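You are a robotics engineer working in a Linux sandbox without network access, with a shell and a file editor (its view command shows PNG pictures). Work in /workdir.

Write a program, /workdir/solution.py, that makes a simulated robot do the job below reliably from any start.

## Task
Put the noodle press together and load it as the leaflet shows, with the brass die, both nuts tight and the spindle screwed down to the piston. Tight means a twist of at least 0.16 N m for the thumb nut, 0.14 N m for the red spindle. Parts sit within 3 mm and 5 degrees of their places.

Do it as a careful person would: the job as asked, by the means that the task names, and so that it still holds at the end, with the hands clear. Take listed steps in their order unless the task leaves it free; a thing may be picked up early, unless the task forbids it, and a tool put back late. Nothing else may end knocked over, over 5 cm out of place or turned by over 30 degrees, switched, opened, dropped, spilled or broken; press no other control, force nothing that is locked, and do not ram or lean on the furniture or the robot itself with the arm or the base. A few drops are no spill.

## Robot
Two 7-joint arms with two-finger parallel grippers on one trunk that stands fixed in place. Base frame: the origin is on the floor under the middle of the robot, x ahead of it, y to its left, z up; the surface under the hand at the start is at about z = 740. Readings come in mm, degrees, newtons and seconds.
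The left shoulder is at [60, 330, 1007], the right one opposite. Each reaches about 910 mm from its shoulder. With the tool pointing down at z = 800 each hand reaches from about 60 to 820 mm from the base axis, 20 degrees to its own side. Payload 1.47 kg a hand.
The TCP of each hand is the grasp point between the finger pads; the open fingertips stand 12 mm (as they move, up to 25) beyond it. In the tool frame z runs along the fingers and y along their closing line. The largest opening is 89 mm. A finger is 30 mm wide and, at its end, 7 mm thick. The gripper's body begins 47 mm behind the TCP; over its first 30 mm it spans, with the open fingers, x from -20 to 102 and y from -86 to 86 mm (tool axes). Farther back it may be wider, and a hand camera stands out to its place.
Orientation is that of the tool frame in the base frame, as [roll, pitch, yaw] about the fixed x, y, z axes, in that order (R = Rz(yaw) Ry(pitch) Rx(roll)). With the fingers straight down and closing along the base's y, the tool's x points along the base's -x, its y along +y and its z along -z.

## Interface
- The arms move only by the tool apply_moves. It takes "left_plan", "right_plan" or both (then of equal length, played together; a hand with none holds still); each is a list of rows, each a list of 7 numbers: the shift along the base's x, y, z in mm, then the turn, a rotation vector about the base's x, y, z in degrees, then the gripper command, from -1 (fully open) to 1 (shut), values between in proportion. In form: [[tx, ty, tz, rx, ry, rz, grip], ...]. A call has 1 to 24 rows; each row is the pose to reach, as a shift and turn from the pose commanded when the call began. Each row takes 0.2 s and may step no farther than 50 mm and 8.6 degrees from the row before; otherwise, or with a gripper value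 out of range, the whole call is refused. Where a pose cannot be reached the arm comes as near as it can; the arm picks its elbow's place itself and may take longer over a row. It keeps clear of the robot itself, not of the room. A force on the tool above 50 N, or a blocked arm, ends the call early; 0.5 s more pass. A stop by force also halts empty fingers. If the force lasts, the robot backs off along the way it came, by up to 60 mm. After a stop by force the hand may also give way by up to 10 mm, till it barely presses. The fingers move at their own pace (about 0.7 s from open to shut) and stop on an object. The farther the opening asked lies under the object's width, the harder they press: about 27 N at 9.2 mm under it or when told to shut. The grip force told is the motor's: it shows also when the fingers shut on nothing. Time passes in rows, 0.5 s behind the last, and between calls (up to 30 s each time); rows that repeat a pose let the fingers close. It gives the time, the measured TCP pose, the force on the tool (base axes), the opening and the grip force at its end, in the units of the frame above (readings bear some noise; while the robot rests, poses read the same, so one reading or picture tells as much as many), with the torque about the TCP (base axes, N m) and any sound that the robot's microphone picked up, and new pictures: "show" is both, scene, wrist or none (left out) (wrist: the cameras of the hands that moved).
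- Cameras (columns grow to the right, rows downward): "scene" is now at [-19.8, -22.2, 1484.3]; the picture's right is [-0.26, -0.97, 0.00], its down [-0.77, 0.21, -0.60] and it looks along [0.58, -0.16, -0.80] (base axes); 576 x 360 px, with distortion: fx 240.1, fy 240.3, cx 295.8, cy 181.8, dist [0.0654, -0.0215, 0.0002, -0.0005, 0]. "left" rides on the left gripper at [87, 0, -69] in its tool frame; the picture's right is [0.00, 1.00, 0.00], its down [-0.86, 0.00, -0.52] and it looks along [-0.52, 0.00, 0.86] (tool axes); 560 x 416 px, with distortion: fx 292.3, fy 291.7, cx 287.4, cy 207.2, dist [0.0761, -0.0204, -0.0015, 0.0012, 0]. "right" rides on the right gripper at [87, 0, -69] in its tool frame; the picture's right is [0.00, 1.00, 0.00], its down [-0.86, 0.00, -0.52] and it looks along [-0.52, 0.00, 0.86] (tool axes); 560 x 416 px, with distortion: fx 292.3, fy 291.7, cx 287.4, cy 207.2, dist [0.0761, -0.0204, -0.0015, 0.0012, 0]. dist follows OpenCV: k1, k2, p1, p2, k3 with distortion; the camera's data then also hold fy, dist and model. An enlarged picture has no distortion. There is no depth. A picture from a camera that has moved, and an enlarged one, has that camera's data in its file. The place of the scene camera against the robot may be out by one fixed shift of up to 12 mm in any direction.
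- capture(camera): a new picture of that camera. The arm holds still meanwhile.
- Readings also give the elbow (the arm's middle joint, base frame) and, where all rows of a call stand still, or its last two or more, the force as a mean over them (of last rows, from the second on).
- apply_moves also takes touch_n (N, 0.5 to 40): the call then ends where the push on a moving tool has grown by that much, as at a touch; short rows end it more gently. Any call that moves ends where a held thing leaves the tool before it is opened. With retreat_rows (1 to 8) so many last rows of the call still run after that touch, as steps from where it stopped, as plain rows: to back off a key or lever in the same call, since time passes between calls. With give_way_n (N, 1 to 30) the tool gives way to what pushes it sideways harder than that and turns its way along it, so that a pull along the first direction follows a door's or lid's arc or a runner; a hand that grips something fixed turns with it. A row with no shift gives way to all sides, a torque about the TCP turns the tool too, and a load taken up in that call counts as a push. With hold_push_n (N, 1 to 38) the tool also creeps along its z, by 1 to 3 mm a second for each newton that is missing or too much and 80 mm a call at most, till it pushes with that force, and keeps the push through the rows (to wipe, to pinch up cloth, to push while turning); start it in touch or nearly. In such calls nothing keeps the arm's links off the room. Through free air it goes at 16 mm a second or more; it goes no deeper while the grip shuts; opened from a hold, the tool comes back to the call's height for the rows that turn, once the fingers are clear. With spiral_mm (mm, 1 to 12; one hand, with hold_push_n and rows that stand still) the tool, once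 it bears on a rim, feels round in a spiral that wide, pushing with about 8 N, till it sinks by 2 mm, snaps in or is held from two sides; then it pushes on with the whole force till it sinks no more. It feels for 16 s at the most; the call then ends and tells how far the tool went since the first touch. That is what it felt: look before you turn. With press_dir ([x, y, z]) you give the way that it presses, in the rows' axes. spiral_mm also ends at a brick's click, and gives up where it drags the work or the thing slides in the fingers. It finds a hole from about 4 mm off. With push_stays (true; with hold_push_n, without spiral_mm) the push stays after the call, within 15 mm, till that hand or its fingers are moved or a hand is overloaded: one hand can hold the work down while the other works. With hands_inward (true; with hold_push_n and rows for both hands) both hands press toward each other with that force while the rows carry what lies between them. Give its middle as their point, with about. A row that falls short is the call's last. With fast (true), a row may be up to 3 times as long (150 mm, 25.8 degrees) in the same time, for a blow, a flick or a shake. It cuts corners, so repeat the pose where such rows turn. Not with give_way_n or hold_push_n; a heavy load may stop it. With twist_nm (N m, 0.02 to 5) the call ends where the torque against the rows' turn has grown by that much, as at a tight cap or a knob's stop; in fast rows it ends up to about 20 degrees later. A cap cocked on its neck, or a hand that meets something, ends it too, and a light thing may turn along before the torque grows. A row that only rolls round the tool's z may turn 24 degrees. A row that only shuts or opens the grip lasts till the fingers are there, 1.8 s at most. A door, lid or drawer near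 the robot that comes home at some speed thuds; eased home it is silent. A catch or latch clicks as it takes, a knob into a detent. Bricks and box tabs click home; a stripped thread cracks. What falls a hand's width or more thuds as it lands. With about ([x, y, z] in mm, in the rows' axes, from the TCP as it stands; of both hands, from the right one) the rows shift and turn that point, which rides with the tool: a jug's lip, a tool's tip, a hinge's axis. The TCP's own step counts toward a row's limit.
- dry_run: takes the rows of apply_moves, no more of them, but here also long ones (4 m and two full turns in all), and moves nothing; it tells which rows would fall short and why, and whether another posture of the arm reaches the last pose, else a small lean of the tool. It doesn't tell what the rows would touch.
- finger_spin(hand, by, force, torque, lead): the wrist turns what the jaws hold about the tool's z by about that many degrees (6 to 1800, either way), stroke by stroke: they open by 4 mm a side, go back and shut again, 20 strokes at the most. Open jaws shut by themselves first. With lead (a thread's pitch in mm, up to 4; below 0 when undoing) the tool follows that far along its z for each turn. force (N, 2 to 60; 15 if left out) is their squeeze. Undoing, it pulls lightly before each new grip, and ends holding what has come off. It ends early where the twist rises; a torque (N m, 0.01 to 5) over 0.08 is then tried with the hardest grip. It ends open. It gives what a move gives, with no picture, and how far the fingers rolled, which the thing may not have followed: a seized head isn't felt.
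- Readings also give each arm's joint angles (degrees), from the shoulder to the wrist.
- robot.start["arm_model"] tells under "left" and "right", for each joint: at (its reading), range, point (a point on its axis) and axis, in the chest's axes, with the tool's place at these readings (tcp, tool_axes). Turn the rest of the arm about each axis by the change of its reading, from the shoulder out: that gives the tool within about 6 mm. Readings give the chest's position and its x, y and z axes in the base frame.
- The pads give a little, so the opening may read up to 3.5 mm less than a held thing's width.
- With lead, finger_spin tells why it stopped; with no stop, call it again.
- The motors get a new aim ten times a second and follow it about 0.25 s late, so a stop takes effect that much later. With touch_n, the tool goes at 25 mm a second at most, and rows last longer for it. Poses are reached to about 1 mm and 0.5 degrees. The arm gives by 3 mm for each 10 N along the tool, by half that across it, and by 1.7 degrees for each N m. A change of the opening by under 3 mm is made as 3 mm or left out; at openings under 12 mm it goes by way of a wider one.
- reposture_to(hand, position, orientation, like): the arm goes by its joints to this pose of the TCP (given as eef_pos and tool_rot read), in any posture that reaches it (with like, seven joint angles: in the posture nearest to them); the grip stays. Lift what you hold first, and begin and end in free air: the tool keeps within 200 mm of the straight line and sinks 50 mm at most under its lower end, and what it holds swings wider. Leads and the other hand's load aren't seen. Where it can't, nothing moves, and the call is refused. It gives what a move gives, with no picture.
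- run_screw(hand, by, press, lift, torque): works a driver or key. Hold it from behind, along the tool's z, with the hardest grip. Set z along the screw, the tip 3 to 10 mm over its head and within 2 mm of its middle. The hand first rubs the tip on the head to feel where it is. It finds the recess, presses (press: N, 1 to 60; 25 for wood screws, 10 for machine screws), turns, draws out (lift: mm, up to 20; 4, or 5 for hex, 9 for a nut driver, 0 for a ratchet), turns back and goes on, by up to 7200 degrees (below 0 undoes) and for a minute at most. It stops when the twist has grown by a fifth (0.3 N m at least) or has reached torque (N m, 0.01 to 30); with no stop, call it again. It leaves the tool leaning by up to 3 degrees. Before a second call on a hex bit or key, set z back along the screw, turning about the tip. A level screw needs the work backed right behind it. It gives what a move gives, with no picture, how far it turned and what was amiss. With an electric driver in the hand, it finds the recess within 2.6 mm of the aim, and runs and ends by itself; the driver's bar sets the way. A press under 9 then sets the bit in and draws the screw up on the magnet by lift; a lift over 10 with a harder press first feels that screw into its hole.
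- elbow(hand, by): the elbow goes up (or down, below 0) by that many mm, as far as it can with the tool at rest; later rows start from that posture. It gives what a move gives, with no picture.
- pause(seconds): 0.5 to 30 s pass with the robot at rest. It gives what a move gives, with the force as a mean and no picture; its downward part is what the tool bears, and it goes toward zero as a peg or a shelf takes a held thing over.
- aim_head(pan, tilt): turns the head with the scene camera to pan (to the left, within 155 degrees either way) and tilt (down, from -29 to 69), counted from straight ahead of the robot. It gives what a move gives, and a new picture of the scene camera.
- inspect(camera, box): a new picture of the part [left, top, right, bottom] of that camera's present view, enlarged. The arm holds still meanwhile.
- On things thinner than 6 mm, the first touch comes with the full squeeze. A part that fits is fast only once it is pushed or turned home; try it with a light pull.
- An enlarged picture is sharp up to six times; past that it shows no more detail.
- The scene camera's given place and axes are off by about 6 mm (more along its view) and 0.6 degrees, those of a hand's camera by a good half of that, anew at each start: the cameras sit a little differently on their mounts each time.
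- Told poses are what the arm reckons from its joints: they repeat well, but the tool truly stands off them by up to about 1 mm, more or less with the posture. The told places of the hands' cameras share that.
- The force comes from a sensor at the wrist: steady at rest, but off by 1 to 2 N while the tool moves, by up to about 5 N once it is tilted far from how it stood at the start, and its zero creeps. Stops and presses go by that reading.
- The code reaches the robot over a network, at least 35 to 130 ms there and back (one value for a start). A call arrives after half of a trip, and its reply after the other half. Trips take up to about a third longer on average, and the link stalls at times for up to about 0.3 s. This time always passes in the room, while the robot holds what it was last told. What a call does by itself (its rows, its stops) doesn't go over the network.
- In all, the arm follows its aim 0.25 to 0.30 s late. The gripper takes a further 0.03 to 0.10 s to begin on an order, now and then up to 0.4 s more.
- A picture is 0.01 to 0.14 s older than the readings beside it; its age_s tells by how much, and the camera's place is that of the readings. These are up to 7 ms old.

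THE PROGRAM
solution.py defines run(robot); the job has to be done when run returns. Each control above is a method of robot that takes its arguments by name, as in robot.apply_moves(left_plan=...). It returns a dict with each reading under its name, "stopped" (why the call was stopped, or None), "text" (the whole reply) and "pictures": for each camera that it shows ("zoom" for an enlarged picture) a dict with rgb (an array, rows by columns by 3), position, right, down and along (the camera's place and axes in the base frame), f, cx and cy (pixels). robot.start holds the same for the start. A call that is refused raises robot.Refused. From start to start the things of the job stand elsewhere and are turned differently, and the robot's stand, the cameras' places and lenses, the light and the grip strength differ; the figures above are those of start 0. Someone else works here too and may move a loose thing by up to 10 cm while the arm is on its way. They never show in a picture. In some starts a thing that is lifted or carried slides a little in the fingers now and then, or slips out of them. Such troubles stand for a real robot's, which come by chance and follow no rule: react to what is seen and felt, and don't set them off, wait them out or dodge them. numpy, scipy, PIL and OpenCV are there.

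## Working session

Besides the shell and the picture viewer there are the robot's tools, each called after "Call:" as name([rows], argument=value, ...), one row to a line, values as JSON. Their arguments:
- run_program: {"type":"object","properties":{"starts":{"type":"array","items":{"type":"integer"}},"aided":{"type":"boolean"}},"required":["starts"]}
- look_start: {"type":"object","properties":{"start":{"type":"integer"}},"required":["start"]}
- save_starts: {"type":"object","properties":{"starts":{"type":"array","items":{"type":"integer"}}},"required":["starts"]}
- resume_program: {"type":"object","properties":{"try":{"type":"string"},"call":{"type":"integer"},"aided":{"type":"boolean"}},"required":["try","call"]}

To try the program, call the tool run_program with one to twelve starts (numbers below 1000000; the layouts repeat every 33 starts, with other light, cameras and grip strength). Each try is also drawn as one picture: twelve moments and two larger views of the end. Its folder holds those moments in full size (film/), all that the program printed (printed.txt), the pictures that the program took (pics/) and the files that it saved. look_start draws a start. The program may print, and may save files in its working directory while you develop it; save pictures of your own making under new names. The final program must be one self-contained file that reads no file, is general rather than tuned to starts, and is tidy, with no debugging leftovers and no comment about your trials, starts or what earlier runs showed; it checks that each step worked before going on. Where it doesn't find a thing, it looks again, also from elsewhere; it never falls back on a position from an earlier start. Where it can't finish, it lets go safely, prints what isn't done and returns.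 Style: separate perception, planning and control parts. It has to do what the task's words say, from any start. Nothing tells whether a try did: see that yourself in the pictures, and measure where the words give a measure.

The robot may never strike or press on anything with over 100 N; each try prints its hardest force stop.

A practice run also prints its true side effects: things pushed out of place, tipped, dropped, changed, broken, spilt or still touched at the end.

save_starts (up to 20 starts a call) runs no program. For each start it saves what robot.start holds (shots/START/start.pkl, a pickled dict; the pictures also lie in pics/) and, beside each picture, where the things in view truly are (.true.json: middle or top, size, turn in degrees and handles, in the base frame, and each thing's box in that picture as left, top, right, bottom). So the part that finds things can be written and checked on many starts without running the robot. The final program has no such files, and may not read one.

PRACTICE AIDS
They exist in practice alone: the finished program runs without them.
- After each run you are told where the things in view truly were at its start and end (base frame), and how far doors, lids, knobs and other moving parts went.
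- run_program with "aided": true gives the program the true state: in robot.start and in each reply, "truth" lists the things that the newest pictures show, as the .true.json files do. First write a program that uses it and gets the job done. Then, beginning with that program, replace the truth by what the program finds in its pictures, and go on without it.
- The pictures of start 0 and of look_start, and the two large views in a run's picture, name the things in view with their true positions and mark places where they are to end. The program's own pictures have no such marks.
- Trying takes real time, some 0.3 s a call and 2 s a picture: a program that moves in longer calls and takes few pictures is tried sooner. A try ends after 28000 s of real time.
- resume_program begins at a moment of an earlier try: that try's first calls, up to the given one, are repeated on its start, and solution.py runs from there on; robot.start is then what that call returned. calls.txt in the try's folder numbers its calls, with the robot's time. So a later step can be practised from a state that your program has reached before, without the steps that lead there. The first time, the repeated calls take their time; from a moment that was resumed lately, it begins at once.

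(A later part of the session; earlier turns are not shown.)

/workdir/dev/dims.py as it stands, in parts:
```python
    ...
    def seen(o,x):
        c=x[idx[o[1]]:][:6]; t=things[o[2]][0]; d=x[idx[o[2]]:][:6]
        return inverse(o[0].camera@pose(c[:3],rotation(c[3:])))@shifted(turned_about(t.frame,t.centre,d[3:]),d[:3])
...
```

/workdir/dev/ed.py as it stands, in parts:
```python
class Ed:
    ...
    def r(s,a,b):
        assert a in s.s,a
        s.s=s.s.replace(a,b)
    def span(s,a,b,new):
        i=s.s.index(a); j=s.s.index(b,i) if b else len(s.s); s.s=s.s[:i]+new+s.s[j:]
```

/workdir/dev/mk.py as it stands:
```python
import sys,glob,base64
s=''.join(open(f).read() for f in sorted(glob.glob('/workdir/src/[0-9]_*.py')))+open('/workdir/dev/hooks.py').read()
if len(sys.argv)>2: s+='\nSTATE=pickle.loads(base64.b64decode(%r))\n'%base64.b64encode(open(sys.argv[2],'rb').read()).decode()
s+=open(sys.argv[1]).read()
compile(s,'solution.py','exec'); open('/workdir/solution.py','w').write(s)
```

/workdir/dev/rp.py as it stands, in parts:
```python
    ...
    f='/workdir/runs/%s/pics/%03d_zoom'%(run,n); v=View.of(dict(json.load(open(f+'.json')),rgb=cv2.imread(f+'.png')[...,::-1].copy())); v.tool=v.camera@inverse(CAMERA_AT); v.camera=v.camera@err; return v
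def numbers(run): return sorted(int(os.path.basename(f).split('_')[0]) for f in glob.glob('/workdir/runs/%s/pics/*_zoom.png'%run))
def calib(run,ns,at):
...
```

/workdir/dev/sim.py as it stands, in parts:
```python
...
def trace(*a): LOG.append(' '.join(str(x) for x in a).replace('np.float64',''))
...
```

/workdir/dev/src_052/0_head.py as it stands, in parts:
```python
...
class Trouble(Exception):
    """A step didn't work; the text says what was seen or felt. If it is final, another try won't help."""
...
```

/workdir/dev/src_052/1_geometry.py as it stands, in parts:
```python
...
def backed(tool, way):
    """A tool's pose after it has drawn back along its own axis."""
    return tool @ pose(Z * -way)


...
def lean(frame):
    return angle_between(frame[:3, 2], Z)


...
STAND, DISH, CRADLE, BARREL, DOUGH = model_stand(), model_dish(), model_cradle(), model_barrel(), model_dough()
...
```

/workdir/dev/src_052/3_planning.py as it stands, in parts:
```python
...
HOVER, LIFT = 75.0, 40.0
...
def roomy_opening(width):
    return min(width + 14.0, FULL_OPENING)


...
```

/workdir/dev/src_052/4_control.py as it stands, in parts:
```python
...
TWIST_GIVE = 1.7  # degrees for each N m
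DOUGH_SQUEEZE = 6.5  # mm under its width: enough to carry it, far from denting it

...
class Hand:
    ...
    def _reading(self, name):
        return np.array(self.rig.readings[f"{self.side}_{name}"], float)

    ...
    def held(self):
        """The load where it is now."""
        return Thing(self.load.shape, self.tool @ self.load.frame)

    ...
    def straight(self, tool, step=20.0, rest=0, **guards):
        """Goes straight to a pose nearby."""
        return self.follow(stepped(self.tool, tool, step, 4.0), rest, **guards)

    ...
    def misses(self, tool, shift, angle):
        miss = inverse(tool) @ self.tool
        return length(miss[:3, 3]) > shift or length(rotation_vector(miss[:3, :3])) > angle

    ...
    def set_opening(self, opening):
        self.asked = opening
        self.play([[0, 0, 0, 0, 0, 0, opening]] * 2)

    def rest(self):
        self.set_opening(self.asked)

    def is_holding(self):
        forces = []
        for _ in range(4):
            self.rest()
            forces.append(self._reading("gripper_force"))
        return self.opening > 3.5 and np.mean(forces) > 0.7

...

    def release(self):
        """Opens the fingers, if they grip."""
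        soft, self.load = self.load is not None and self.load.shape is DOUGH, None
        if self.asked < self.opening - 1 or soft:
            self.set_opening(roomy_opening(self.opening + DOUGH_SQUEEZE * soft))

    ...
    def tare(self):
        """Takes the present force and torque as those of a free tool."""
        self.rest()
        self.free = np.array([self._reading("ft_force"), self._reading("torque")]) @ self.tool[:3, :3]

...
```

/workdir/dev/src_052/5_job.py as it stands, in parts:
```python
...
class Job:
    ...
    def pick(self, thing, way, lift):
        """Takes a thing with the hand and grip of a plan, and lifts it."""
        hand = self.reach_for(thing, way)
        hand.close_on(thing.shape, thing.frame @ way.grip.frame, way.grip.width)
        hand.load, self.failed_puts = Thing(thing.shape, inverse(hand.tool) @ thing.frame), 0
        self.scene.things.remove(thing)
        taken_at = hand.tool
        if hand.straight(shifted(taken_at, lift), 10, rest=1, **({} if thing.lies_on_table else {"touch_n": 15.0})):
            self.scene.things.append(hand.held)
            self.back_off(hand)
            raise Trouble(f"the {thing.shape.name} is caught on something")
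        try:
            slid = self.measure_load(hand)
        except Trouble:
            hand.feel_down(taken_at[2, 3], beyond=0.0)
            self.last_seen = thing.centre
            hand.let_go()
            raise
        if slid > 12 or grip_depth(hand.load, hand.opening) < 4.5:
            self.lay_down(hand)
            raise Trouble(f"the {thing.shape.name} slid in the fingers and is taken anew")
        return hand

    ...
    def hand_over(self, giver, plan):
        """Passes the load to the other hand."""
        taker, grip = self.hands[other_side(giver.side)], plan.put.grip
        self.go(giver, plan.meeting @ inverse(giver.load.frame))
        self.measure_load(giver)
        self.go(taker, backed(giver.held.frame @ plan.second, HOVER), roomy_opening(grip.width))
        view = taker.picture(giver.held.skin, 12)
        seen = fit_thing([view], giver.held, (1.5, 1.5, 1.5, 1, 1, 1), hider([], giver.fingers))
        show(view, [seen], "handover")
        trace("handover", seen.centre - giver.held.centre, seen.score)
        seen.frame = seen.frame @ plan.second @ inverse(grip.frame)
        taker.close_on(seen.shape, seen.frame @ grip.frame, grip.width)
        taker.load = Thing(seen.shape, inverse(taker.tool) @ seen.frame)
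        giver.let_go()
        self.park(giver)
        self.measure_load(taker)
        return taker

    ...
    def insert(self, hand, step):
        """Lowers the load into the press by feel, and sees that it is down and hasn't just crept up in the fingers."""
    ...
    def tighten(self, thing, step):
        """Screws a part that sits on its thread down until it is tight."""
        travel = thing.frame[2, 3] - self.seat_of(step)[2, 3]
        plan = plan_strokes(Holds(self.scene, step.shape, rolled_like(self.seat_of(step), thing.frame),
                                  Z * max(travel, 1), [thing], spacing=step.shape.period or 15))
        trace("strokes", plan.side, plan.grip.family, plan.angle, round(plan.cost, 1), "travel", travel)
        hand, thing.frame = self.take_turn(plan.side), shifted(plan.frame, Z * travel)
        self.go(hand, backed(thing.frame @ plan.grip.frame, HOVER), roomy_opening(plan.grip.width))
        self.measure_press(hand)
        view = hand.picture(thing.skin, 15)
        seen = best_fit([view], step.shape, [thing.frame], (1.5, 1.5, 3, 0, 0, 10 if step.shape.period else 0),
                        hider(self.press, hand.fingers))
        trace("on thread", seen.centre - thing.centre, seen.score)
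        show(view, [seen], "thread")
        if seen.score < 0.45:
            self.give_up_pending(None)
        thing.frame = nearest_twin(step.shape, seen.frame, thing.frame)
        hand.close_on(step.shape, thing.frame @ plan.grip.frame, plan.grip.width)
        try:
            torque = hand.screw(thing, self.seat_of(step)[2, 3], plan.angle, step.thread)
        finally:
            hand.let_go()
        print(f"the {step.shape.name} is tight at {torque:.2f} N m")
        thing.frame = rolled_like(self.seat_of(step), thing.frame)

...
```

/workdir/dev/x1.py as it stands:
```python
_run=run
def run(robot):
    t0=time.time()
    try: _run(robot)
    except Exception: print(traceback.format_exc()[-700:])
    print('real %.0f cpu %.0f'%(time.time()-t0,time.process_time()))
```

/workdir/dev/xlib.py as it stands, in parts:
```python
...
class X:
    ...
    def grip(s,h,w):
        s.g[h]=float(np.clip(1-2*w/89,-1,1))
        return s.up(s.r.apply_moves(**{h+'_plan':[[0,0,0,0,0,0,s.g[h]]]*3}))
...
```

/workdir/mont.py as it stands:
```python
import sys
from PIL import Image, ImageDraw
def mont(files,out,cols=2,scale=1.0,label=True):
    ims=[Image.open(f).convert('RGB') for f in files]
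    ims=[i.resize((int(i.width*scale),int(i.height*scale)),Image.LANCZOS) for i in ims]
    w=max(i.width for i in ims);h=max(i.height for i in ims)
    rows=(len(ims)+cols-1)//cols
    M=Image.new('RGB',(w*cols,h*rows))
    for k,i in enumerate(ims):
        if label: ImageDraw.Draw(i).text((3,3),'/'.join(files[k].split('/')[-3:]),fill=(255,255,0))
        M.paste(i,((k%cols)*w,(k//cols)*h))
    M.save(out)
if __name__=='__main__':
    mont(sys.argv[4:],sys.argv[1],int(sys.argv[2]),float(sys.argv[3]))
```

```bash
cd /workdir && python3 - <<'EOF'
import sys; sys.path.insert(0,'dev')
from ed import Ed
with Ed('src/4_control.py') as e:
    e.r("DOUGH_SQUEEZE = 6.5  # mm under its width: enough to carry it, far from denting it","DOUGH_SQUEEZE = 4.2  # mm under its width: just enough to carry it upright")
    e.span("    def is_holding(self):","    def release(self):",'''    def is_holding(self, least_force=0.55):
        forces = []
        for _ in range(5):
            self.rest()
            forces.append(self._reading("gripper_force"))
        trace("   grip forces", forces, self.opening)
        return self.opening > 3.5 and np.median(forces) > least_force

    def grip_softly(self, width, lying):
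        """Closes on the dough no farther than it takes to carry it, or to turn it over; tells whether it is held."""
        for extra in 1.6 * lying + 0.8 * np.arange(4):
            self.set_opening(width - DOUGH_SQUEEZE - extra)
            if self.is_holding(1.6 if lying else 1.1):
                return self.opening < width + 2.0
            self.set_opening(roomy_opening(width))
        return False

    def grip_hard(self, width):
        self.set_opening(0.0)
        return abs(self.opening - width) <= 6.0

    def close_on(self, thing, grip):
        """Comes along the tool's axis to a thing, and takes it with a grip."""
        tool, soft = thing.frame @ grip.frame, thing.shape is DOUGH
        self.straight(backed(tool, HOVER - 15))
        if self.straight(tool, 5, touch_n=5.0) and self.misses(tool, 3, 3):
            self.straight(backed(tool, HOVER))
            raise Trouble(f"the fingers met something on their way to the {thing.shape.name}")
        self.straight(tool)
        self.tare()
        if not (self.grip_softly(grip.width, lean(thing.frame) > 45) if soft else self.grip_hard(grip.width)):
            self.set_opening(roomy_opening(grip.width))
            self.straight(backed(tool, HOVER))
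            raise Trouble(f"the fingers didn't close on the {thing.shape.name}")
        trace("closed", thing.shape.name, self.opening, self._reading("gripper_force"), "push", self.push)

''')
with Ed('src/5_job.py') as e:
    e.r("hand.close_on(thing.shape, thing.frame @ way.grip.frame, way.grip.width)","hand.close_on(thing, way.grip)")
    e.r("taker.close_on(seen.shape, seen.frame @ grip.frame, grip.width)","taker.close_on(seen, grip)")
    e.r("hand.close_on(step.shape, thing.frame @ plan.grip.frame, plan.grip.width)","hand.close_on(thing, plan.grip)")
EOF
cat dev/x11.py; ls runs/052_start124/pics | sed 's/_zoom.png//' | grep -v json | tr '\n' ' '; cat runs/052_start124/printed.txt
```

```text
# dev only: spoil the program's own beliefs now and then, to exercise the remedies
_run=run; _mp=Job.measure_press; _ml=Job.measure_load; F={}
def mp(job,hand):
    F['np']+=1
    if F['np'] in F['press']:
        r=F['r']; a=r.uniform(0,360); d=r.uniform(12,35); y=r.uniform(-14,14); F['true']=job.stand.frame
        move_together(job.assembly,shifted(job.stand.frame@turn(Z*y),rotation(Z*a)@X*d)); print('INJECT press %.0f mm %.0f deg, %d parts'%(d,y,len(job.assembly)))
    _mp(job,hand)
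def ml(job,hand,among=()):
    k=hand.load.shape.name; F['nl'][k]+=1
    if (k,F['nl'][k]) in F['load']: raise Trouble('INJECT unseen '+k)
    return _ml(job,hand,among)
_fp=Job.find_press
def fp(job):
    _fp(job)
    if 'true' in F: print('refound, off by %.1f'%np.abs(job.stand.skin-carry(F['true'],STAND.skin)).max())
Job.measure_press=mp; Job.measure_load=ml; Job.find_press=fp
def run(robot):
    t0=time.time(); r=np.random.default_rng(int(abs(robot.start['left_eef_pos'][0])*10))
    names=[s.shape.name for s in STEPS]; a,b,c=r.choice(sorted(set(names)),3,replace=False)
    F.update(r=r,np=0,press=set(r.integers(1,8,1))|set(r.integers(10,17,1))|set(r.integers(19,26,1)),nl=collections.Counter(),load={(a,1),(b,2),(b,3),(c,2),(c,3)})
    try: _run(robot)
    except Exception: print(traceback.format_exc()[-700:])
    print('real %.0f cpu %.0f'%(time.time()-t0,time.process_time()))
000_left.png 000_right.png 000_scene.png 008_scene.png 009 013 016 020 022 031 034 038 041 044_scene.png 045 046 047 048 049 050 051 055 063 067 068 074 077 078 081 089 093 094 104 107 108 112 120 123 124 135 139 140 144 158 159 162 169 173 174 185 189 190 193 205 215 216 218 230 233 234 240 243 244 247 254 257 258 265 266 269 272 280 282 283 294 297 298 302 310 314 315 322 341 342 452 453 455 464 465 466 468 475 479 480 485 502 503 609 610 614 621 626 627 637 656 657 735 736 setback: the barrel slipped in the right hand
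setback: the dough slipped in the right hand
setback: the cross bar lies differently than seen before
the thumb nut is tight at 0.32 N m
setback: the fingers didn't close on the thumb nut
setback: the thumb nut lies differently than seen before
the thumb nut is tight at 0.29 N m
the spindle is tight at 0.52 N m
the press is put together and loaded
```

```bash
cd /workdir && python3 mont.py /tmp/m.png 9 0.3 $(ls runs/052_start124/pics/*.png | sed -n 64,72p) $(ls runs/052_start125/pics/*.png | sed -n 49,57p) $(ls runs/052_start134/pics/*.png | sed -n 49,57p)
```

```text
(no output)
```

View /tmp/m.png

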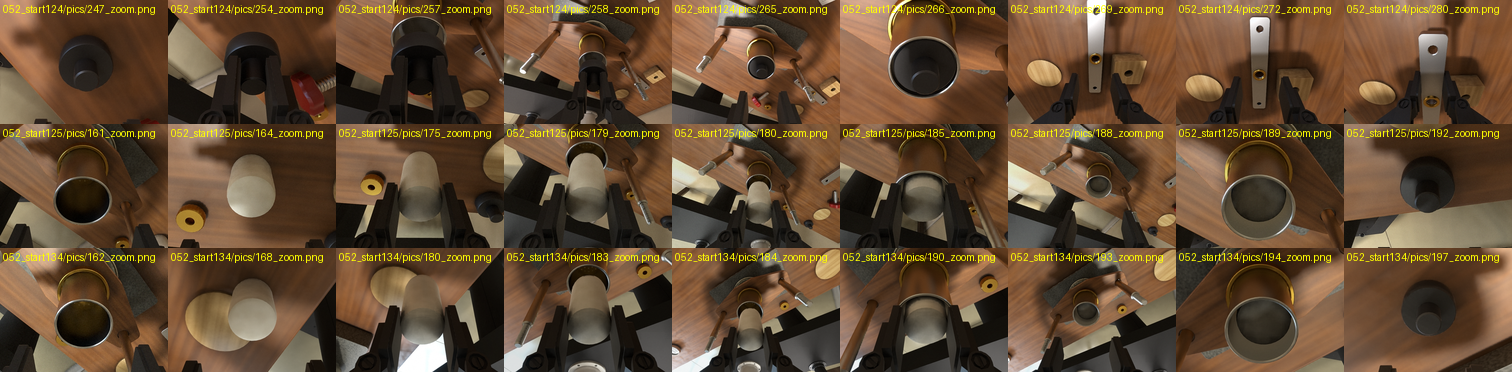

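```bash
cd /workdir && python3 dev/final.py && cp solution.py dev/sol_064.py && python3 dev/mk.py dev/x1.py
```

```text
undefined set()
2896 lines, longest 120 over 120: 0 over 140: 0
```

Call:
run_program(starts=[208,209,210,211,212,213,214,215,216,217,218,219], aided=true)

```text
start 208: the program ran to its end; ended at 1484 s after 888 calls; force stops 0; side effects: none; picture: runs/064_start208/film.png
truly, at the start (base frame, mm): noodle press stand middle [672.0, 42.0, 847.0], turned -79.0 degrees; noodle dish middle [498.0, 27.0, 759.0], turned 60.0 degrees; wooden cradle middle [723.0, 346.0, 748.0], turned -80.0 degrees; brass die middle [584.0, 281.0, 750.0], turned 1.0 degrees; steel barrel middle [493.0, -193.0, 775.0], turned 2.0 degrees; rice dough middle [700.0, -469.0, 766.0], turned -19.0 degrees; piston middle [535.0, -472.0, 757.0], turned -82.0 degrees; cross bar middle [639.0, -231.0, 749.0], turned 28.0 degrees; thumb nut middle [510.0, -111.0, 748.0], turned 165.0 degrees; thumb nut middle [837.0, -316.0, 748.0], turned -10.0 degrees; red spindle middle [604.0, -343.0, 756.0], turned 111.0 degrees; dough board middle [527.0, -389.0, 742.0], turned -94.0 degrees; slotted steel die middle [576.0, 359.0, 750.0], turned -94.0 degrees
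truly, at the end (base frame, mm): noodle press stand middle [672.0, 42.0, 847.0], turned -79.0 degrees; noodle dish middle [672.0, 41.0, 783.0], turned 26.0 degrees; wooden cradle middle [672.0, 42.0, 824.0], turned -79.0 degrees; brass die middle [672.0, 42.0, 834.0], turned 43.0 degrees; steel barrel middle [672.0, 42.0, 872.0], turned 13.0 degrees; piston middle [672.0, 41.0, 907.0], turned 39.0 degrees; cross bar middle [672.0, 42.0, 936.0], turned 101.0 degrees; thumb nut middle [657.0, 121.0, 950.0], turned -172.0 degrees; thumb nut middle [687.0, -37.0, 950.0], turned -39.0 degrees; red spindle middle [672.0, 42.0, 957.0], turned -55.0 degrees
setback: the thumb nut has caught on one side
the thumb nut is tight at 0.31 N m
the thumb nut is tight at 0.30 N m
the spindle is tight at 0.38 N m
the press is put together and loaded
real 3782 cpu 92

start 209: the program ran to its end; ended at 1234 s after 703 calls; force stops 0; side effects: none; picture: runs/064_start209/film.png
truly, at the start (base frame, mm): noodle press stand middle [599.0, 22.0, 847.0], turned -7.0 degrees; noodle dish middle [452.0, 204.0, 759.0], turned -3.0 degrees; wooden cradle middle [544.0, 334.0, 748.0], turned 154.0 degrees; brass die middle [621.0, 177.0, 750.0], turned -157.0 degrees; steel barrel middle [435.0, -387.0, 775.0], turned 83.0 degrees; rice dough middle [504.0, -182.0, 766.0], turned 163.0 degrees; piston middle [356.0, -266.0, 757.0], turned -72.0 degrees; cross bar middle [800.0, -225.0, 749.0], turned -63.0 degrees; thumb nut middle [588.0, -164.0, 748.0], turned 80.0 degrees; thumb nut middle [421.0, -126.0, 748.0], turned 110.0 degrees; red spindle middle [667.0, -173.0, 756.0], turned -40.0 degrees; dough board middle [421.0, -283.0, 742.0], turned -98.0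 degrees; spindle rest middle [601.0, -293.0, 755.0], turned -98.0 degrees
truly, at the end (base frame, mm): noodle press stand middle [599.0, 22.0, 847.0], turned -7.0 degrees; noodle dish middle [599.0, 23.0, 783.0], turned 36.0 degrees; wooden cradle middle [600.0, 22.0, 824.0], turned 173.0 degrees; brass die middle [600.0, 22.0, 834.0], turned 176.0 degrees; steel barrel middle [600.0, 22.0, 872.0], turned 126.0 degrees; rice dough middle [601.0, 21.0, 863.0], turned 110.0 degrees; piston middle [600.0, 23.0, 907.0], turned -24.0 degrees; cross bar middle [599.0, 22.0, 936.0], turned -7.0 degrees; thumb nut middle [679.0, 12.0, 950.0], turned 12.0 degrees; thumb nut middle [520.0, 32.0, 950.0], turned 129.0 degrees; red spindle middle [599.0, 22.0, 957.0], turned -2.0 degrees
the thumb nut is tight at 0.32 N m
the thumb nut is tight at 0.30 N m
the spindle is tight at 0.39 N m
the press is put together and loaded
real 3122 cpu 83

start 210: the program ran to its end; ended at 1345 s after 786 calls; force stops 0; side effects: none; picture: runs/064_start210/film.png
truly, at the start (base frame, mm): noodle press stand middle [679.0, 29.0, 847.0], turned -9.0 degrees; noodle dish middle [511.0, 214.0, 759.0], turned -16.0 degrees; wooden cradle middle [704.0, 352.0, 748.0], turned 93.0 degrees; brass die middle [758.0, 148.0, 750.0], turned 128.0 degrees; steel barrel middle [507.0, -33.0, 775.0], turned -171.0 degrees; rice dough middle [595.0, -389.0, 766.0], turned -150.0 degrees; piston middle [741.0, -270.0, 757.0], turned -180.0 degrees; cross bar middle [807.0, -172.0, 749.0], turned 8.0 degrees; thumb nut middle [613.0, -168.0, 748.0], turned 43.0 degrees; thumb nut middle [472.0, -263.0, 748.0], turned -132.0 degrees; red spindle middle [557.0, -142.0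, 756.0], turned -65.0 degrees; dough board middle [513.0, -383.0, 742.0], turned -97.0 degrees; spindle rest middle [694.0, -389.0, 755.0], turned -97.0 degrees
truly, at the end (base frame, mm): noodle press stand middle [679.0, 29.0, 847.0], turned -9.0 degrees; noodle dish middle [679.0, 29.0, 783.0], turned 5.0 degrees; wooden cradle middle [680.0, 29.0, 824.0], turned -9.0 degrees; brass die middle [680.0, 29.0, 834.0], turned 89.0 degrees; steel barrel middle [680.0, 29.0, 872.0], turned -119.0 degrees; piston middle [680.0, 29.0, 907.0], turned -178.0 degrees; cross bar middle [680.0, 29.0, 936.0], turned -9.0 degrees; thumb nut middle [600.0, 41.0, 950.0], turned 72.0 degrees; thumb nut middle [758.0, 17.0, 950.0], turned -120.0 degrees; red spindle middle [680.0, 29.0, 957.0], turned -65.0 degrees
the thumb nut is tight at 0.28 N m
setback: the thumb nut doesn't catch its thread
the thumb nut is tight at 0.33 N m
the spindle is tight at 0.59 N m
the press is put together and loaded
real 3411 cpu 88

start 211: the program ran to its end; ended at 1266 s after 718 calls; force stops 0; side effects: none; picture: runs/064_start211/film.png
truly, at the start (base frame, mm): noodle press stand middle [438.0, -93.0, 847.0], turned -174.0 degrees; noodle dish middle [393.0, 152.0, 759.0], turned -166.0 degrees; wooden cradle middle [560.0, 273.0, 748.0], turned -88.0 degrees; brass die middle [547.0, 84.0, 750.0], turned 106.0 degrees; steel barrel middle [610.0, -290.0, 775.0], turned 140.0 degrees; rice dough middle [553.0, -419.0, 769.0], turned -173.0 degrees; piston middle [624.0, -77.0, 757.0], turned 21.0 degrees; cross bar middle [546.0, -532.0, 749.0], turned -179.0 degrees; thumb nut middle [688.0, -312.0, 748.0], turned -121.0 degrees; thumb nut middle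 [472.0, -196.0, 748.0], turned 117.0 degrees; red spindle middle [359.0, -295.0, 756.0], turned -154.0 degrees; dough board middle [509.0, -438.0, 742.0], turned -90.0 degrees; slotted steel die middle [343.0, 286.0, 750.0], turned -82.0 degrees; spindle rest middle [624.0, -418.0, 755.0], turned -82.0 degrees
truly, at the end (base frame, mm): noodle press stand middle [438.0, -93.0, 847.0], turned -174.0 degrees; noodle dish middle [438.0, -94.0, 783.0], turned -148.0 degrees; wooden cradle middle [438.0, -94.0, 824.0], turned 7.0 degrees; brass die middle [438.0, -94.0, 834.0], turned 117.0 degrees; steel barrel middle [438.0, -94.0, 872.0], turned -178.0 degrees; piston middle [438.0, -94.0, 907.0], turned 21.0 degrees; cross bar middle [438.0, -93.0, 936.0], turned -174.0 degrees; thumb nut middle [358.0, -102.0, 950.0], turned -163.0 degrees; thumb nut middle [517.0, -84.0, 950.0], turned -168.0 degrees; red spindle middle [438.0, -93.0, 957.0], turned -138.0 degrees
setback: the fingers didn't close on the brass die
setback: the brass die isn't where it was seen
the thumb nut is tight at 0.29 N m
the thumb nut is tight at 0.23 N m
the spindle is tight at 0.30 N m
the press is put together and loaded
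real 3143 cpu 101

start 212: the program ran to its end; ended at 1212 s after 664 calls; force stops 0; side effects: none; picture: runs/064_start212/film.png
truly, at the start (base frame, mm): noodle press stand middle [584.0, -109.0, 847.0], turned -88.0 degrees; noodle dish middle [427.0, -159.0, 759.0], turned 72.0 degrees; wooden cradle middle [666.0, 180.0, 748.0], turned 109.0 degrees; brass die middle [511.0, 110.0, 750.0], turned -99.0 degrees; steel barrel middle [789.0, -314.0, 775.0], turned -128.0 degrees; rice dough middle [359.0, -518.0, 766.0], turned -14.0 degrees; piston middle [360.0, -427.0, 757.0], turned -107.0 degrees; cross bar middle [531.0, -316.0, 749.0], turned -174.0 degrees; thumb nut middle [723.0, -52.0, 748.0], turned 43.0 degrees; thumb nut middle [395.0, -251.0, 748.0], turned -87.0 degrees; red spindle middle [540.0, -529.0, 756.0], turned -134.0 degrees; dough board middle [435.0, -445.0, 742.0], turned -98.0 degrees; spindle rest middle [615.0, -455.0, 755.0], turned -98.0 degrees; slotted steel die middle [533.0, 299.0, 750.0], turned -98.0 degrees
truly, at the end (base frame, mm): noodle press stand middle [584.0, -109.0, 847.0], turned -88.0 degrees; noodle dish middle [584.0, -109.0, 783.0], turned 131.0 degrees; wooden cradle middle [583.0, -109.0, 824.0], turned 92.0 degrees; brass die middle [583.0, -109.0, 834.0], turned -106.0 degrees; steel barrel middle [584.0, -109.0, 872.0], turned -76.0 degrees; piston middle [585.0, -108.0, 908.0], turned -70.0 degrees; cross bar middle [584.0, -108.0, 936.0], turned -88.0 degrees; thumb nut middle [582.0, -29.0, 950.0], turned 28.0 degrees; thumb nut middle [586.0, -189.0, 950.0], turned -74.0 degrees; red spindle middle [584.0, -108.0, 957.0], turned -173.0 degrees
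setback: the cross bar slipped in the right hand
the thumb nut is tight at 0.30 N m
the thumb nut is tight at 0.27 N m
the spindle is tight at 0.39 N m
the press is put together and loaded
real 3174 cpu 85

start 213: the program ran to its end; ended at 1257 s after 711 calls; force stops 0; side effects: none; picture: runs/064_start213/film.png
truly, at the start (base frame, mm): noodle press stand middle [468.0, -105.0, 847.0], turned 19.0 degrees; noodle dish middle [421.0, 99.0, 759.0], turned -83.0 degrees; wooden cradle middle [630.0, 119.0, 748.0], turned -79.0 degrees; brass die middle [439.0, 209.0, 750.0], turned -97.0 degrees; steel barrel middle [445.0, -448.0, 775.0], turned -23.0 degrees; piston middle [330.0, -286.0, 757.0], turned 118.0 degrees; cross bar middle [635.0, -365.0, 749.0], turned -143.0 degrees; thumb nut middle [632.0, -120.0, 748.0], turned 74.0 degrees; thumb nut middle [621.0, -211.0, 748.0], turned -5.0 degrees; red spindle middle [512.0, -349.0, 756.0], turned 44.0 degrees; spindle rest middle [518.0, -481.0, 755.0], turned -102.0 degrees; dough board middle [339.0, -458.0, 742.0], turned -102.0 degrees; noodle press leaflet middle [802.0, -38.0, 873.0], turned -105.0 degrees; slotted steel die middle [491.0, 277.0, 750.0], turned -102.0 degrees
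truly, at the end (base frame, mm): noodle press stand middle [468.0, -105.0, 847.0], turned 19.0 degrees; noodle dish middle [467.0, -105.0, 783.0], turned -95.0 degrees; wooden cradle middle [468.0, -105.0, 824.0], turned 19.0 degrees; brass die middle [468.0, -104.0, 834.0], turned -103.0 degrees; steel barrel middle [469.0, -104.0, 872.0], turned 41.0 degrees; piston middle [468.0, -104.0, 907.0], turned 132.0 degrees; cross bar middle [468.0, -105.0, 936.0], turned -161.0 degrees; thumb nut middle [543.0, -79.0, 950.0], turned 77.0 degrees; thumb nut middle [392.0, -131.0, 950.0], turned 75.0 degrees; red spindle middle [468.0, -105.0, 957.0], turned -30.0 degrees
setback: the dough slipped in the right hand
setback: the thumb nut slipped in the right hand
setback: the thumb nut slipped in the right hand
setback: the thumb nut slipped in the right hand
the thumb nut is tight at 0.29 N m
the thumb nut is tight at 0.31 N m
setback: the spindle lies differently than seen before
setback: the spindle lies differently than seen before
the spindle is tight at 0.38 N m
the press is put together and loaded
real 3134 cpu 120

start 214: the program ran to its end; ended at 1147 s after 640 calls; force stops 0; side effects: none; picture: runs/064_start214/film.png
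truly, at the start (base frame, mm): noodle press stand middle [534.0, 25.0, 847.0], turned -87.0 degrees; noodle dish middle [390.0, 79.0, 759.0], turned -179.0 degrees; wooden cradle middle [573.0, 310.0, 748.0], turned -58.0 degrees; brass die middle [414.0, 261.0, 750.0], turned -161.0 degrees; steel barrel middle [304.0, -274.0, 775.0], turned -42.0 degrees; rice dough middle [729.0, -327.0, 766.0], turned -129.0 degrees; piston middle [490.0, -390.0, 757.0], turned 149.0 degrees; cross bar middle [412.0, -147.0, 749.0], turned -93.0 degrees; thumb nut middle [492.0, -220.0, 748.0], turned 87.0 degrees; thumb nut middle [364.0, -36.0, 748.0], turned 20.0 degrees; red spindle middle [355.0, -424.0, 756.0], turned 99.0 degrees; dough board middle [401.0, -321.0, 742.0], turned -92.0 degrees; spindle rest middle [582.0, -314.0, 755.0], turned -92.0 degrees
truly, at the end (base frame, mm): noodle press stand middle [535.0, 25.0, 847.0], turned -87.0 degrees; noodle dish middle [535.0, 26.0, 783.0], turned 138.0 degrees; wooden cradle middle [534.0, 25.0, 824.0], turned -87.0 degrees; brass die middle [535.0, 26.0, 834.0], turned 172.0 degrees; steel barrel middle [535.0, 26.0, 872.0], turned -9.0 degrees; rice dough middle [535.0, 26.0, 863.0], turned -93.0 degrees; piston middle [535.0, 26.0, 908.0], turned -158.0 degrees; cross bar middle [534.0, 25.0, 936.0], turned -87.0 degrees; thumb nut middle [539.0, -55.0, 950.0], turned 110.0 degrees; thumb nut middle [530.0, 105.0, 950.0], turned 45.0 degrees; red spindle middle [534.0, 25.0, 957.0], turned -96.0 degrees
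the thumb nut is tight at 0.28 N m
the thumb nut is tight at 0.30 N m
setback: the spindle lies differently than seen before
the spindle is tight at 0.33 N m
the press is put together and loaded
real 3029 cpu 88

start 215: the program ran to its end; ended at 1223 s after 654 calls; force stops 0; side effects: none; picture: runs/064_start215/film.png
truly, at the start (base frame, mm): noodle press stand middle [606.0, 147.0, 847.0], turned -86.0 degrees; noodle dish middle [564.0, 319.0, 759.0], turned -88.0 degrees; wooden cradle middle [719.0, 437.0, 748.0], turned 58.0 degrees; brass die middle [511.0, 415.0, 750.0], turned -85.0 degrees; steel barrel middle [590.0, -50.0, 775.0], turned -133.0 degrees; rice dough middle [645.0, -318.0, 766.0], turned 89.0 degrees; piston middle [738.0, 124.0, 757.0], turned 46.0 degrees; cross bar middle [671.0, -82.0, 749.0], turned 85.0 degrees; thumb nut middle [770.0, -63.0, 748.0], turned 80.0 degrees; thumb nut middle [504.0, 93.0, 748.0], turned -55.0 degrees; red spindle middle [557.0, -265.0, 759.0], turned 63.0 degrees; dough board middle [587.0, -241.0, 742.0], turned -88.0 degrees; spindle rest middle [766.0, -220.0, 755.0], turned -88.0 degrees
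truly, at the end (base frame, mm): noodle press stand middle [606.0, 147.0, 847.0], turned -86.0 degrees; noodle dish middle [605.0, 147.0, 783.0], turned -154.0 degrees; wooden cradle middle [606.0, 146.0, 824.0], turned -86.0 degrees; brass die middle [606.0, 146.0, 834.0], turned -136.0 degrees; steel barrel middle [607.0, 146.0, 872.0], turned -138.0 degrees; piston middle [606.0, 146.0, 907.0], turned 41.0 degrees; cross bar middle [606.0, 147.0, 936.0], turned 94.0 degrees; thumb nut middle [612.0, 67.0, 950.0], turned 54.0 degrees; thumb nut middle [600.0, 226.0, 950.0], turned 67.0 degrees; red spindle middle [606.0, 147.0, 957.0], turned -91.0 degrees
setback: the cross bar slipped in the right hand
the thumb nut is tight at 0.29 N m
the thumb nut is tight at 0.29 N m
the spindle is tight at 0.49 N m
the press is put together and loaded
real 3056 cpu 97

start 216: the program ran to its end; ended at 1173 s after 663 calls; force stops 0; side effects: none; picture: runs/064_start216/film.png
truly, at the start (base frame, mm): noodle press stand middle [574.0, -74.0, 847.0], turned 82.0 degrees; noodle dish middle [518.0, 123.0, 759.0], turned -80.0 degrees; wooden cradle middle [721.0, 149.0, 748.0], turned 101.0 degrees; brass die middle [528.0, 244.0, 750.0], turned -127.0 degrees; steel barrel middle [517.0, -285.0, 775.0], turned 44.0 degrees; rice dough middle [683.0, -163.0, 766.0], turned 78.0 degrees; piston middle [708.0, -288.0, 757.0], turned -178.0 degrees; cross bar middle [582.0, -380.0, 749.0], turned 87.0 degrees; thumb nut middle [698.0, -55.0, 748.0], turned 131.0 degrees; thumb nut middle [426.0, -219.0, 748.0], turned -66.0 degrees; red spindle middle [546.0, -550.0, 756.0], turned -62.0 degrees; dough board middle [481.0, -420.0, 742.0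], turned -96.0 degrees
truly, at the end (base frame, mm): noodle press stand middle [574.0, -74.0, 847.0], turned 82.0 degrees; noodle dish middle [575.0, -74.0, 783.0], turned -114.0 degrees; wooden cradle middle [574.0, -74.0, 824.0], turned 82.0 degrees; brass die middle [574.0, -74.0, 834.0], turned -179.0 degrees; steel barrel middle [574.0, -75.0, 872.0], turned 79.0 degrees; rice dough middle [575.0, -75.0, 863.0], turned 93.0 degrees; piston middle [575.0, -74.0, 907.0], turned -151.0 degrees; cross bar middle [575.0, -74.0, 936.0], turned -98.0 degrees; thumb nut middle [585.0, 5.0, 950.0], turned 93.0 degrees; thumb nut middle [563.0, -154.0, 950.0], turned -37.0 degrees; red spindle middle [575.0, -74.0, 957.0], turned -122.0 degrees
setback: the fingers didn't close on the dough
setback: the dough lies differently than seen before
the thumb nut is tight at 0.32 N m
the thumb nut is tight at 0.31 N m
the spindle is tight at 0.52 N m
the press is put together and loaded
real 2939 cpu 94

start 217: the program ran to its end; ended at 1296 s after 706 calls; force stops 0; side effects: none; picture: runs/064_start217/film.png
truly, at the start (base frame, mm): noodle press stand middle [554.0, 150.0, 847.0], turned -81.0 degrees; noodle dish middle [370.0, 253.0, 759.0], turned -46.0 degrees; wooden cradle middle [632.0, 473.0, 748.0], turned -76.0 degrees; brass die middle [405.0, 373.0, 750.0], turned -4.0 degrees; steel barrel middle [441.0, -82.0, 775.0], turned -11.0 degrees; rice dough middle [472.0, -157.0, 769.0], turned -174.0 degrees; piston middle [588.0, -279.0, 757.0], turned -87.0 degrees; cross bar middle [589.0, -95.0, 749.0], turned -83.0 degrees; thumb nut middle [421.0, 19.0, 748.0], turned -162.0 degrees; thumb nut middle [696.0, -37.0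, 748.0], turned -79.0 degrees; red spindle middle [667.0, 176.0, 756.0], turned -165.0 degrees; noodle press leaflet middle [825.0, 410.0, 873.0], turned -88.0 degrees; dough board middle [465.0, -206.0, 742.0], turned -67.0 degrees; slotted steel die middle [386.0, 551.0, 750.0], turned -83.0 degrees; spindle rest middle [664.0, -155.0, 755.0], turned -83.0 degrees
truly, at the end (base frame, mm): noodle press stand middle [554.0, 150.0, 847.0], turned -81.0 degrees; noodle dish middle [555.0, 149.0, 783.0], turned -122.0 degrees; wooden cradle middle [554.0, 149.0, 824.0], turned -81.0 degrees; brass die middle [555.0, 150.0, 834.0], turned -39.0 degrees; steel barrel middle [554.0, 150.0, 872.0], turned 3.0 degrees; piston middle [555.0, 151.0, 908.0], turned -119.0 degrees; cross bar middle [554.0, 150.0, 936.0], turned -81.0 degrees; thumb nut middle [542.0, 229.0, 950.0], turned -135.0 degrees; thumb nut middle [566.0, 70.0, 950.0], turned 169.0 degrees; red spindle middle [554.0, 150.0, 957.0], turned -71.0 degrees
setback: the cross bar slipped in the left hand
the thumb nut is tight at 0.30 N m
the thumb nut is tight at 0.28 N m
the spindle is tight at 0.58 N m
the press is put together and loaded
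real 3309 cpu 105

start 218: the program ran to its end; ended at 1198 s after 667 calls; force stops 0; side effects: none; picture: runs/064_start218/film.png
truly, at the start (base frame, mm): noodle press stand middle [589.0, -138.0, 847.0], turned -86.0 degrees; noodle dish middle [443.0, 15.0, 759.0], turned -89.0 degrees; wooden cradle middle [619.0, 116.0, 748.0], turned -101.0 degrees; brass die middle [481.0, 199.0, 750.0], turned -101.0 degrees; steel barrel middle [745.0, -225.0, 775.0], turned -141.0 degrees; rice dough middle [681.0, -521.0, 766.0], turned 178.0 degrees; piston middle [435.0, -577.0, 757.0], turned 144.0 degrees; cross bar middle [451.0, -325.0, 749.0], turned -34.0 degrees; thumb nut middle [440.0, -159.0, 748.0], turned -7.0 degrees; thumb nut middle [345.0, -403.0, 748.0], turned 150.0 degrees; red spindle middle [649.0, -322.0, 756.0], turned 114.0 degrees; dough board middle [407.0, -462.0, 742.0], turned -98.0 degrees; spindle rest middle [587.0, -472.0, 755.0], turned -98.0 degrees; slotted steel die middle [504.0, 281.0, 750.0], turned -98.0 degrees
truly, at the end (base frame, mm): noodle press stand middle [589.0, -138.0, 847.0], turned -86.0 degrees; noodle dish middle [588.0, -138.0, 783.0], turned -130.0 degrees; wooden cradle middle [589.0, -138.0, 824.0], turned -86.0 degrees; brass die middle [589.0, -138.0, 834.0], turned -101.0 degrees; steel barrel middle [589.0, -138.0, 872.0], turned -96.0 degrees; piston middle [590.0, -138.0, 908.0], turned -170.0 degrees; cross bar middle [589.0, -137.0, 936.0], turned 94.0 degrees; thumb nut middle [582.0, -58.0, 950.0], turned -14.0 degrees; thumb nut middle [595.0, -218.0, 950.0], turned -172.0 degrees; red spindle middle [589.0, -137.0, 957.0], turned 114.0 degrees
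setback: the barrel lies differently than seen before
the thumb nut is tight at 0.28 N m
the thumb nut is tight at 0.31 N m
setback: the spindle slipped in the right hand
the spindle is tight at 0.54 N m
the press is put together and loaded
real 3073 cpu 112

start 219: the program ran to its end; ended at 1157 s after 625 calls; force stops 0; side effects: none; picture: runs/064_start219/film.png
truly, at the start (base frame, mm): noodle press stand middle [613.0, 203.0, 847.0], turned -79.0 degrees; noodle dish middle [445.0, 336.0, 759.0], turned 103.0 degrees; wooden cradle middle [618.0, 465.0, 748.0], turned -121.0 degrees; brass die middle [453.0, 477.0, 750.0], turned 24.0 degrees; steel barrel middle [740.0, 5.0, 775.0], turned -3.0 degrees; rice dough middle [569.0, -101.0, 769.0], turned 127.0 degrees; piston middle [643.0, -261.0, 757.0], turned -27.0 degrees; cross bar middle [675.0, -86.0, 749.0], turned -74.0 degrees; thumb nut middle [530.0, 40.0, 748.0], turned 68.0 degrees; thumb nut middle [522.0, 153.0, 748.0], turned -31.0 degrees; red spindle middle [745.0, 200.0, 756.0], turned -30.0 degrees; dough board middle [557.0, -148.0, 742.0], turned -92.0 degrees; slotted steel die middle [441.0, 579.0, 750.0], turned -79.0 degrees
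truly, at the end (base frame, mm): noodle press stand middle [613.0, 203.0, 847.0], turned -79.0 degrees; noodle dish middle [613.0, 203.0, 783.0], turned 44.0 degrees; wooden cradle middle [613.0, 202.0, 824.0], turned 102.0 degrees; brass die middle [613.0, 202.0, 834.0], turned -24.0 degrees; steel barrel middle [613.0, 202.0, 872.0], turned -27.0 degrees; piston middle [613.0, 203.0, 907.0], turned -45.0 degrees; cross bar middle [613.0, 202.0, 936.0], turned -79.0 degrees; thumb nut middle [628.0, 124.0, 950.0], turned 84.0 degrees; thumb nut middle [597.0, 281.0, 950.0], turned 93.0 degrees; red spindle middle [613.0, 202.0, 957.0], turned -39.0 degrees
the thumb nut is tight at 0.28 N m
the thumb nut is tight at 0.31 N m
the spindle is tight at 0.38 N m
the press is put together and loaded
real 2898 cpu 100
```

```bash
cd /workdir && cp dev/sol_064.py solution.py; rm -rf dev/src_064; cp -r src dev/src_064; for s in 208 209 210 211 212 213 214 215 216 217 218 219; do echo == $s; grep -v " J \| err " runs/064_start$s/log.txt | awk '/== step 4/{p=1} /== step 5/{p=0} p' | grep "forces\|STOP\|setback\|lost\|load \|placed" | cut -c1-120; done
```

```text
== 208
[162 288s]    grip forces [(2.2), (1.2), (1.2), (1.9), (2.1)] 36.00
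[164 290s] load [-0.17 -0.58  0.32] [ 0.   -0.01 -0.04] 0.89 depth 10.00
[167 299s] load [-0.38  0.03 -0.05] [-0.05  0.06 -0.02] 0.82 depth 9.00
[173 308s] load [-0.13  0.04  0.06] [0.06 0.09 0.02] 0.73 depth 9.00
[177 312s] placed dough [1.3  0.42 0.09] 0.26 0.94
== 209
[153 268s]    grip forces [(2.), (2.), (1.7), (2.1), (1.9)] 36.00
[155 270s] load [0.25 0.14 0.25] [-0.08 -0.24  0.08] 0.87 depth 11.00
[157 276s] load [-0.45 -0.15 -0.57] [-0.01 -0.01  0.09] 0.78 depth 12.00
[163 284s] load [ 0.52  0.   -0.23] [0.04 0.53 0.09] 0.65 depth 12.00
[167 287s] placed dough [-0.82  1.23  0.68] 0.34 0.87
== 210
[148 269s]    grip forces [(1.8), (2.3), (1.8), (1.6), (1.6)] 35.50
[150 270s] load [ 0.6   0.05 -0.41] [-0.16 -0.51 -0.08] 0.87 depth 10.00
[153 278s] load [ 0.19  0.29 -0.13] [ 0.11  0.1  -0.01] 0.80 depth 10.50
[159 287s] load [ 0.57 -0.08  0.11] [-0.15  1.   -0.12] 0.77 depth 10.00
[163 291s] placed dough [ 1.03 -0.81  1.02] 0.19 0.95
== 211
[214 365s] STOP apply_moves stopped in row 2 (right hand): the held thing left the tool; the commanded pose is now the m
[215 366s] STOP apply_moves stopped in row 2 (right hand): the held thing left the tool; the commanded pose is now the m
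[219 370s]    grip forces [(1.4), (0.7), (1.), (0.7), (1.1)] 36.00
[226 378s]    grip forces [(2.4), (2.4), (3.), (2.), (2.1)] 34.30
[228 379s] load [ 0.61  0.36 -0.32] [0.11 0.36 0.14] 0.75 depth 11.00
[230 385s] load [ 0.08 -0.08 -0.09] [-0.33  0.34  0.27] 0.78 depth 11.00
[236 394s] load [ 0.85 -0.03 -0.08] [0.16 1.06 0.16] 0.63 depth 12.00
[240 397s] placed dough [-1.75  1.85 -1.54] 0.14 0.92
== 212
[150 279s]    grip forces [(2.), (1.1), (2.), (1.7), (1.7)] 35.60
[152 280s] load [ 0.66  0.41 -0.25] [-0.04 -0.33 -0.09] 0.77 depth 11.00
[156 290s] load [ 0.09 -0.43  0.12] [-0.03  0.4  -0.11] 0.79 depth 11.00
[162 299s] load [ 0.68  0.27 -0.42] [-0.06  0.49 -0.08] 0.74 depth 11.00
[166 303s] placed dough [-0.03  0.42  0.43] 0.20 0.94
== 213
[153 276s] STOP apply_moves stopped in row 2 (right hand): the held thing left the tool; the commanded pose is now the m
[158 281s]    grip forces [(0.4), (1.4), (1.1), (0.8), (1.1)] 35.60
[165 289s]    grip forces [(1.9), (2.), (2.1), (2.3), (2.2)] 34.00
[167 290s] load [ 1.65 -0.38 -1.24] [ 0.13 -0.55 -0.03] 0.72 depth 12.00
[168 296s] STOP apply_moves stopped in row 24 (right hand): the held thing left the tool; the commanded pose is now the 
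[168 296s] PRINT setback: the dough slipped in the right hand
[173 301s]    grip forces [(2.1), (1.5), (1.5), (1.6), (2.2)] 33.60
[174 301s] load [1.38 0.12 2.95] [-0.05 -0.76  0.07] 0.77 depth 9.00
[177 304s] load [-0.85 -0.38  1.93] [-0.05  0.74  0.07] 0.75 depth 7.00
[183 313s] load [ 1.17  0.46 -0.66] [0.18 1.53 0.01] 0.74 depth 8.00
[187 316s] placed dough [-0.82  0.23 -0.29] 0.32 0.84
== 214
[155 272s]    grip forces [(1.2), (1.7), (1.8), (1.5), (1.7)] 36.00
[157 273s] load [ 0.13 -0.15 -0.51] [-0.07 -0.22  0.1 ] 0.76 depth 12.00
[160 281s] load [-0.29  0.13  0.61] [-0.02  0.29  0.08] 0.80 depth 12.00
[166 290s] load [ 0.1  -0.21  0.09] [0.01 0.19 0.06] 0.69 depth 11.00
[170 293s] placed dough [ 0.23 -0.04 -0.04] 0.12 0.88
== 215
[169 306s]    grip forces [(2.), (1.5), (1.9), (2.1), (2.2)] 36.00
[171 307s] load [-0.18 -0.46 -0.74] [-0.1  -0.45  0.11] 0.88 depth 10.00
[174 316s] load [ 0.08 -0.27  0.07] [-0.05  0.07  0.11] 0.80 depth 10.00
[180 325s] load [ 0.95  0.22 -0.32] [0.05 0.97 0.12] 0.76 depth 10.00
[184 328s] placed dough [0.6  0.73 0.85] 1.11 0.88
== 216
[148 269s]    grip forces [(0.1), (0.), (0.2), (0.), (0.1)] 35.70
[155 276s]    grip forces [(0.), (0.), (0.), (0.1), (0.1)] 34.60
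[162 284s]    grip forces [(0.), (0.1), (0.1), (0.1), (0.1)] 33.40
[169 291s]    grip forces [(0.), (0.), (0.), (0.1), (0.1)] 32.30
[172 295s] PRINT setback: the fingers didn't close on the dough
[176 297s] PRINT setback: the dough lies differently than seen before
[188 315s]    grip forces [(1.4), (2.1), (1.7), (1.6), (1.4)] 36.10
[190 316s] load [-0.05 -0.39  0.15] [ 0.05 -0.34  0.02] 0.74 depth 11.00
[192 322s] load [0.06 0.08 0.52] [ 0.04  0.37 -0.  ] 0.75 depth 10.00
[198 330s] load [ 0.25 -0.   -0.06] [-0.19  0.18 -0.07] 0.60 depth 11.00
[202 333s] placed dough [-0.75 -0.66  0.11] 0.18 0.91
== 217
[158 288s]    grip forces [(1.4), (1.4), (1.8), (1.7), (1.6)] 35.60
[160 290s] load [ 0.31 -0.45  0.09] [-0.32  0.44  0.1 ] 0.72 depth 11.00
[163 297s] load [-0.01 -0.26  0.12] [0.11 0.39 0.08] 0.76 depth 11.00
[169 306s] load [ 0.38  0.01 -0.27] [0.22 0.2  0.1 ] 0.72 depth 11.00
[173 309s] placed dough [ 1.82 -0.54  0.17] 0.69 0.92
== 218
[148 267s]    grip forces [(1.5), (1.4), (2.2), (2.4), (1.6)] 35.50
[150 269s] load [ 0.69 -0.34 -0.2 ] [ 0.21 -0.26 -0.08] 0.72 depth 11.00
[153 277s] load [ 0.52 -0.42 -0.59] [-0.04  0.59 -0.1 ] 0.70 depth 12.00
[159 285s] load [0.37 0.39 0.03] [-0.06  0.76 -0.08] 0.70 depth 12.00
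[163 289s] placed dough [-1.69 -0.28  0.09] 0.57 0.93
== 219
[157 292s]    grip forces [(1.5), (1.7), (1.5), (1.3), (1.8)] 35.60
[159 294s] load [0.24 0.13 0.54] [-0.3   0.25 -0.  ] 0.82 depth 11.00
[162 301s] load [ 0.24 -0.08 -0.38] [-0.05  0.19 -0.01] 0.78 depth 11.00
[168 310s] load [ 0.82 -0.03 -0.31] [-0.04  0.62  0.  ] 0.72 depth 12.00
[172 313s] placed dough [ 1.11 -0.76  0.07] 0.41 0.96
```

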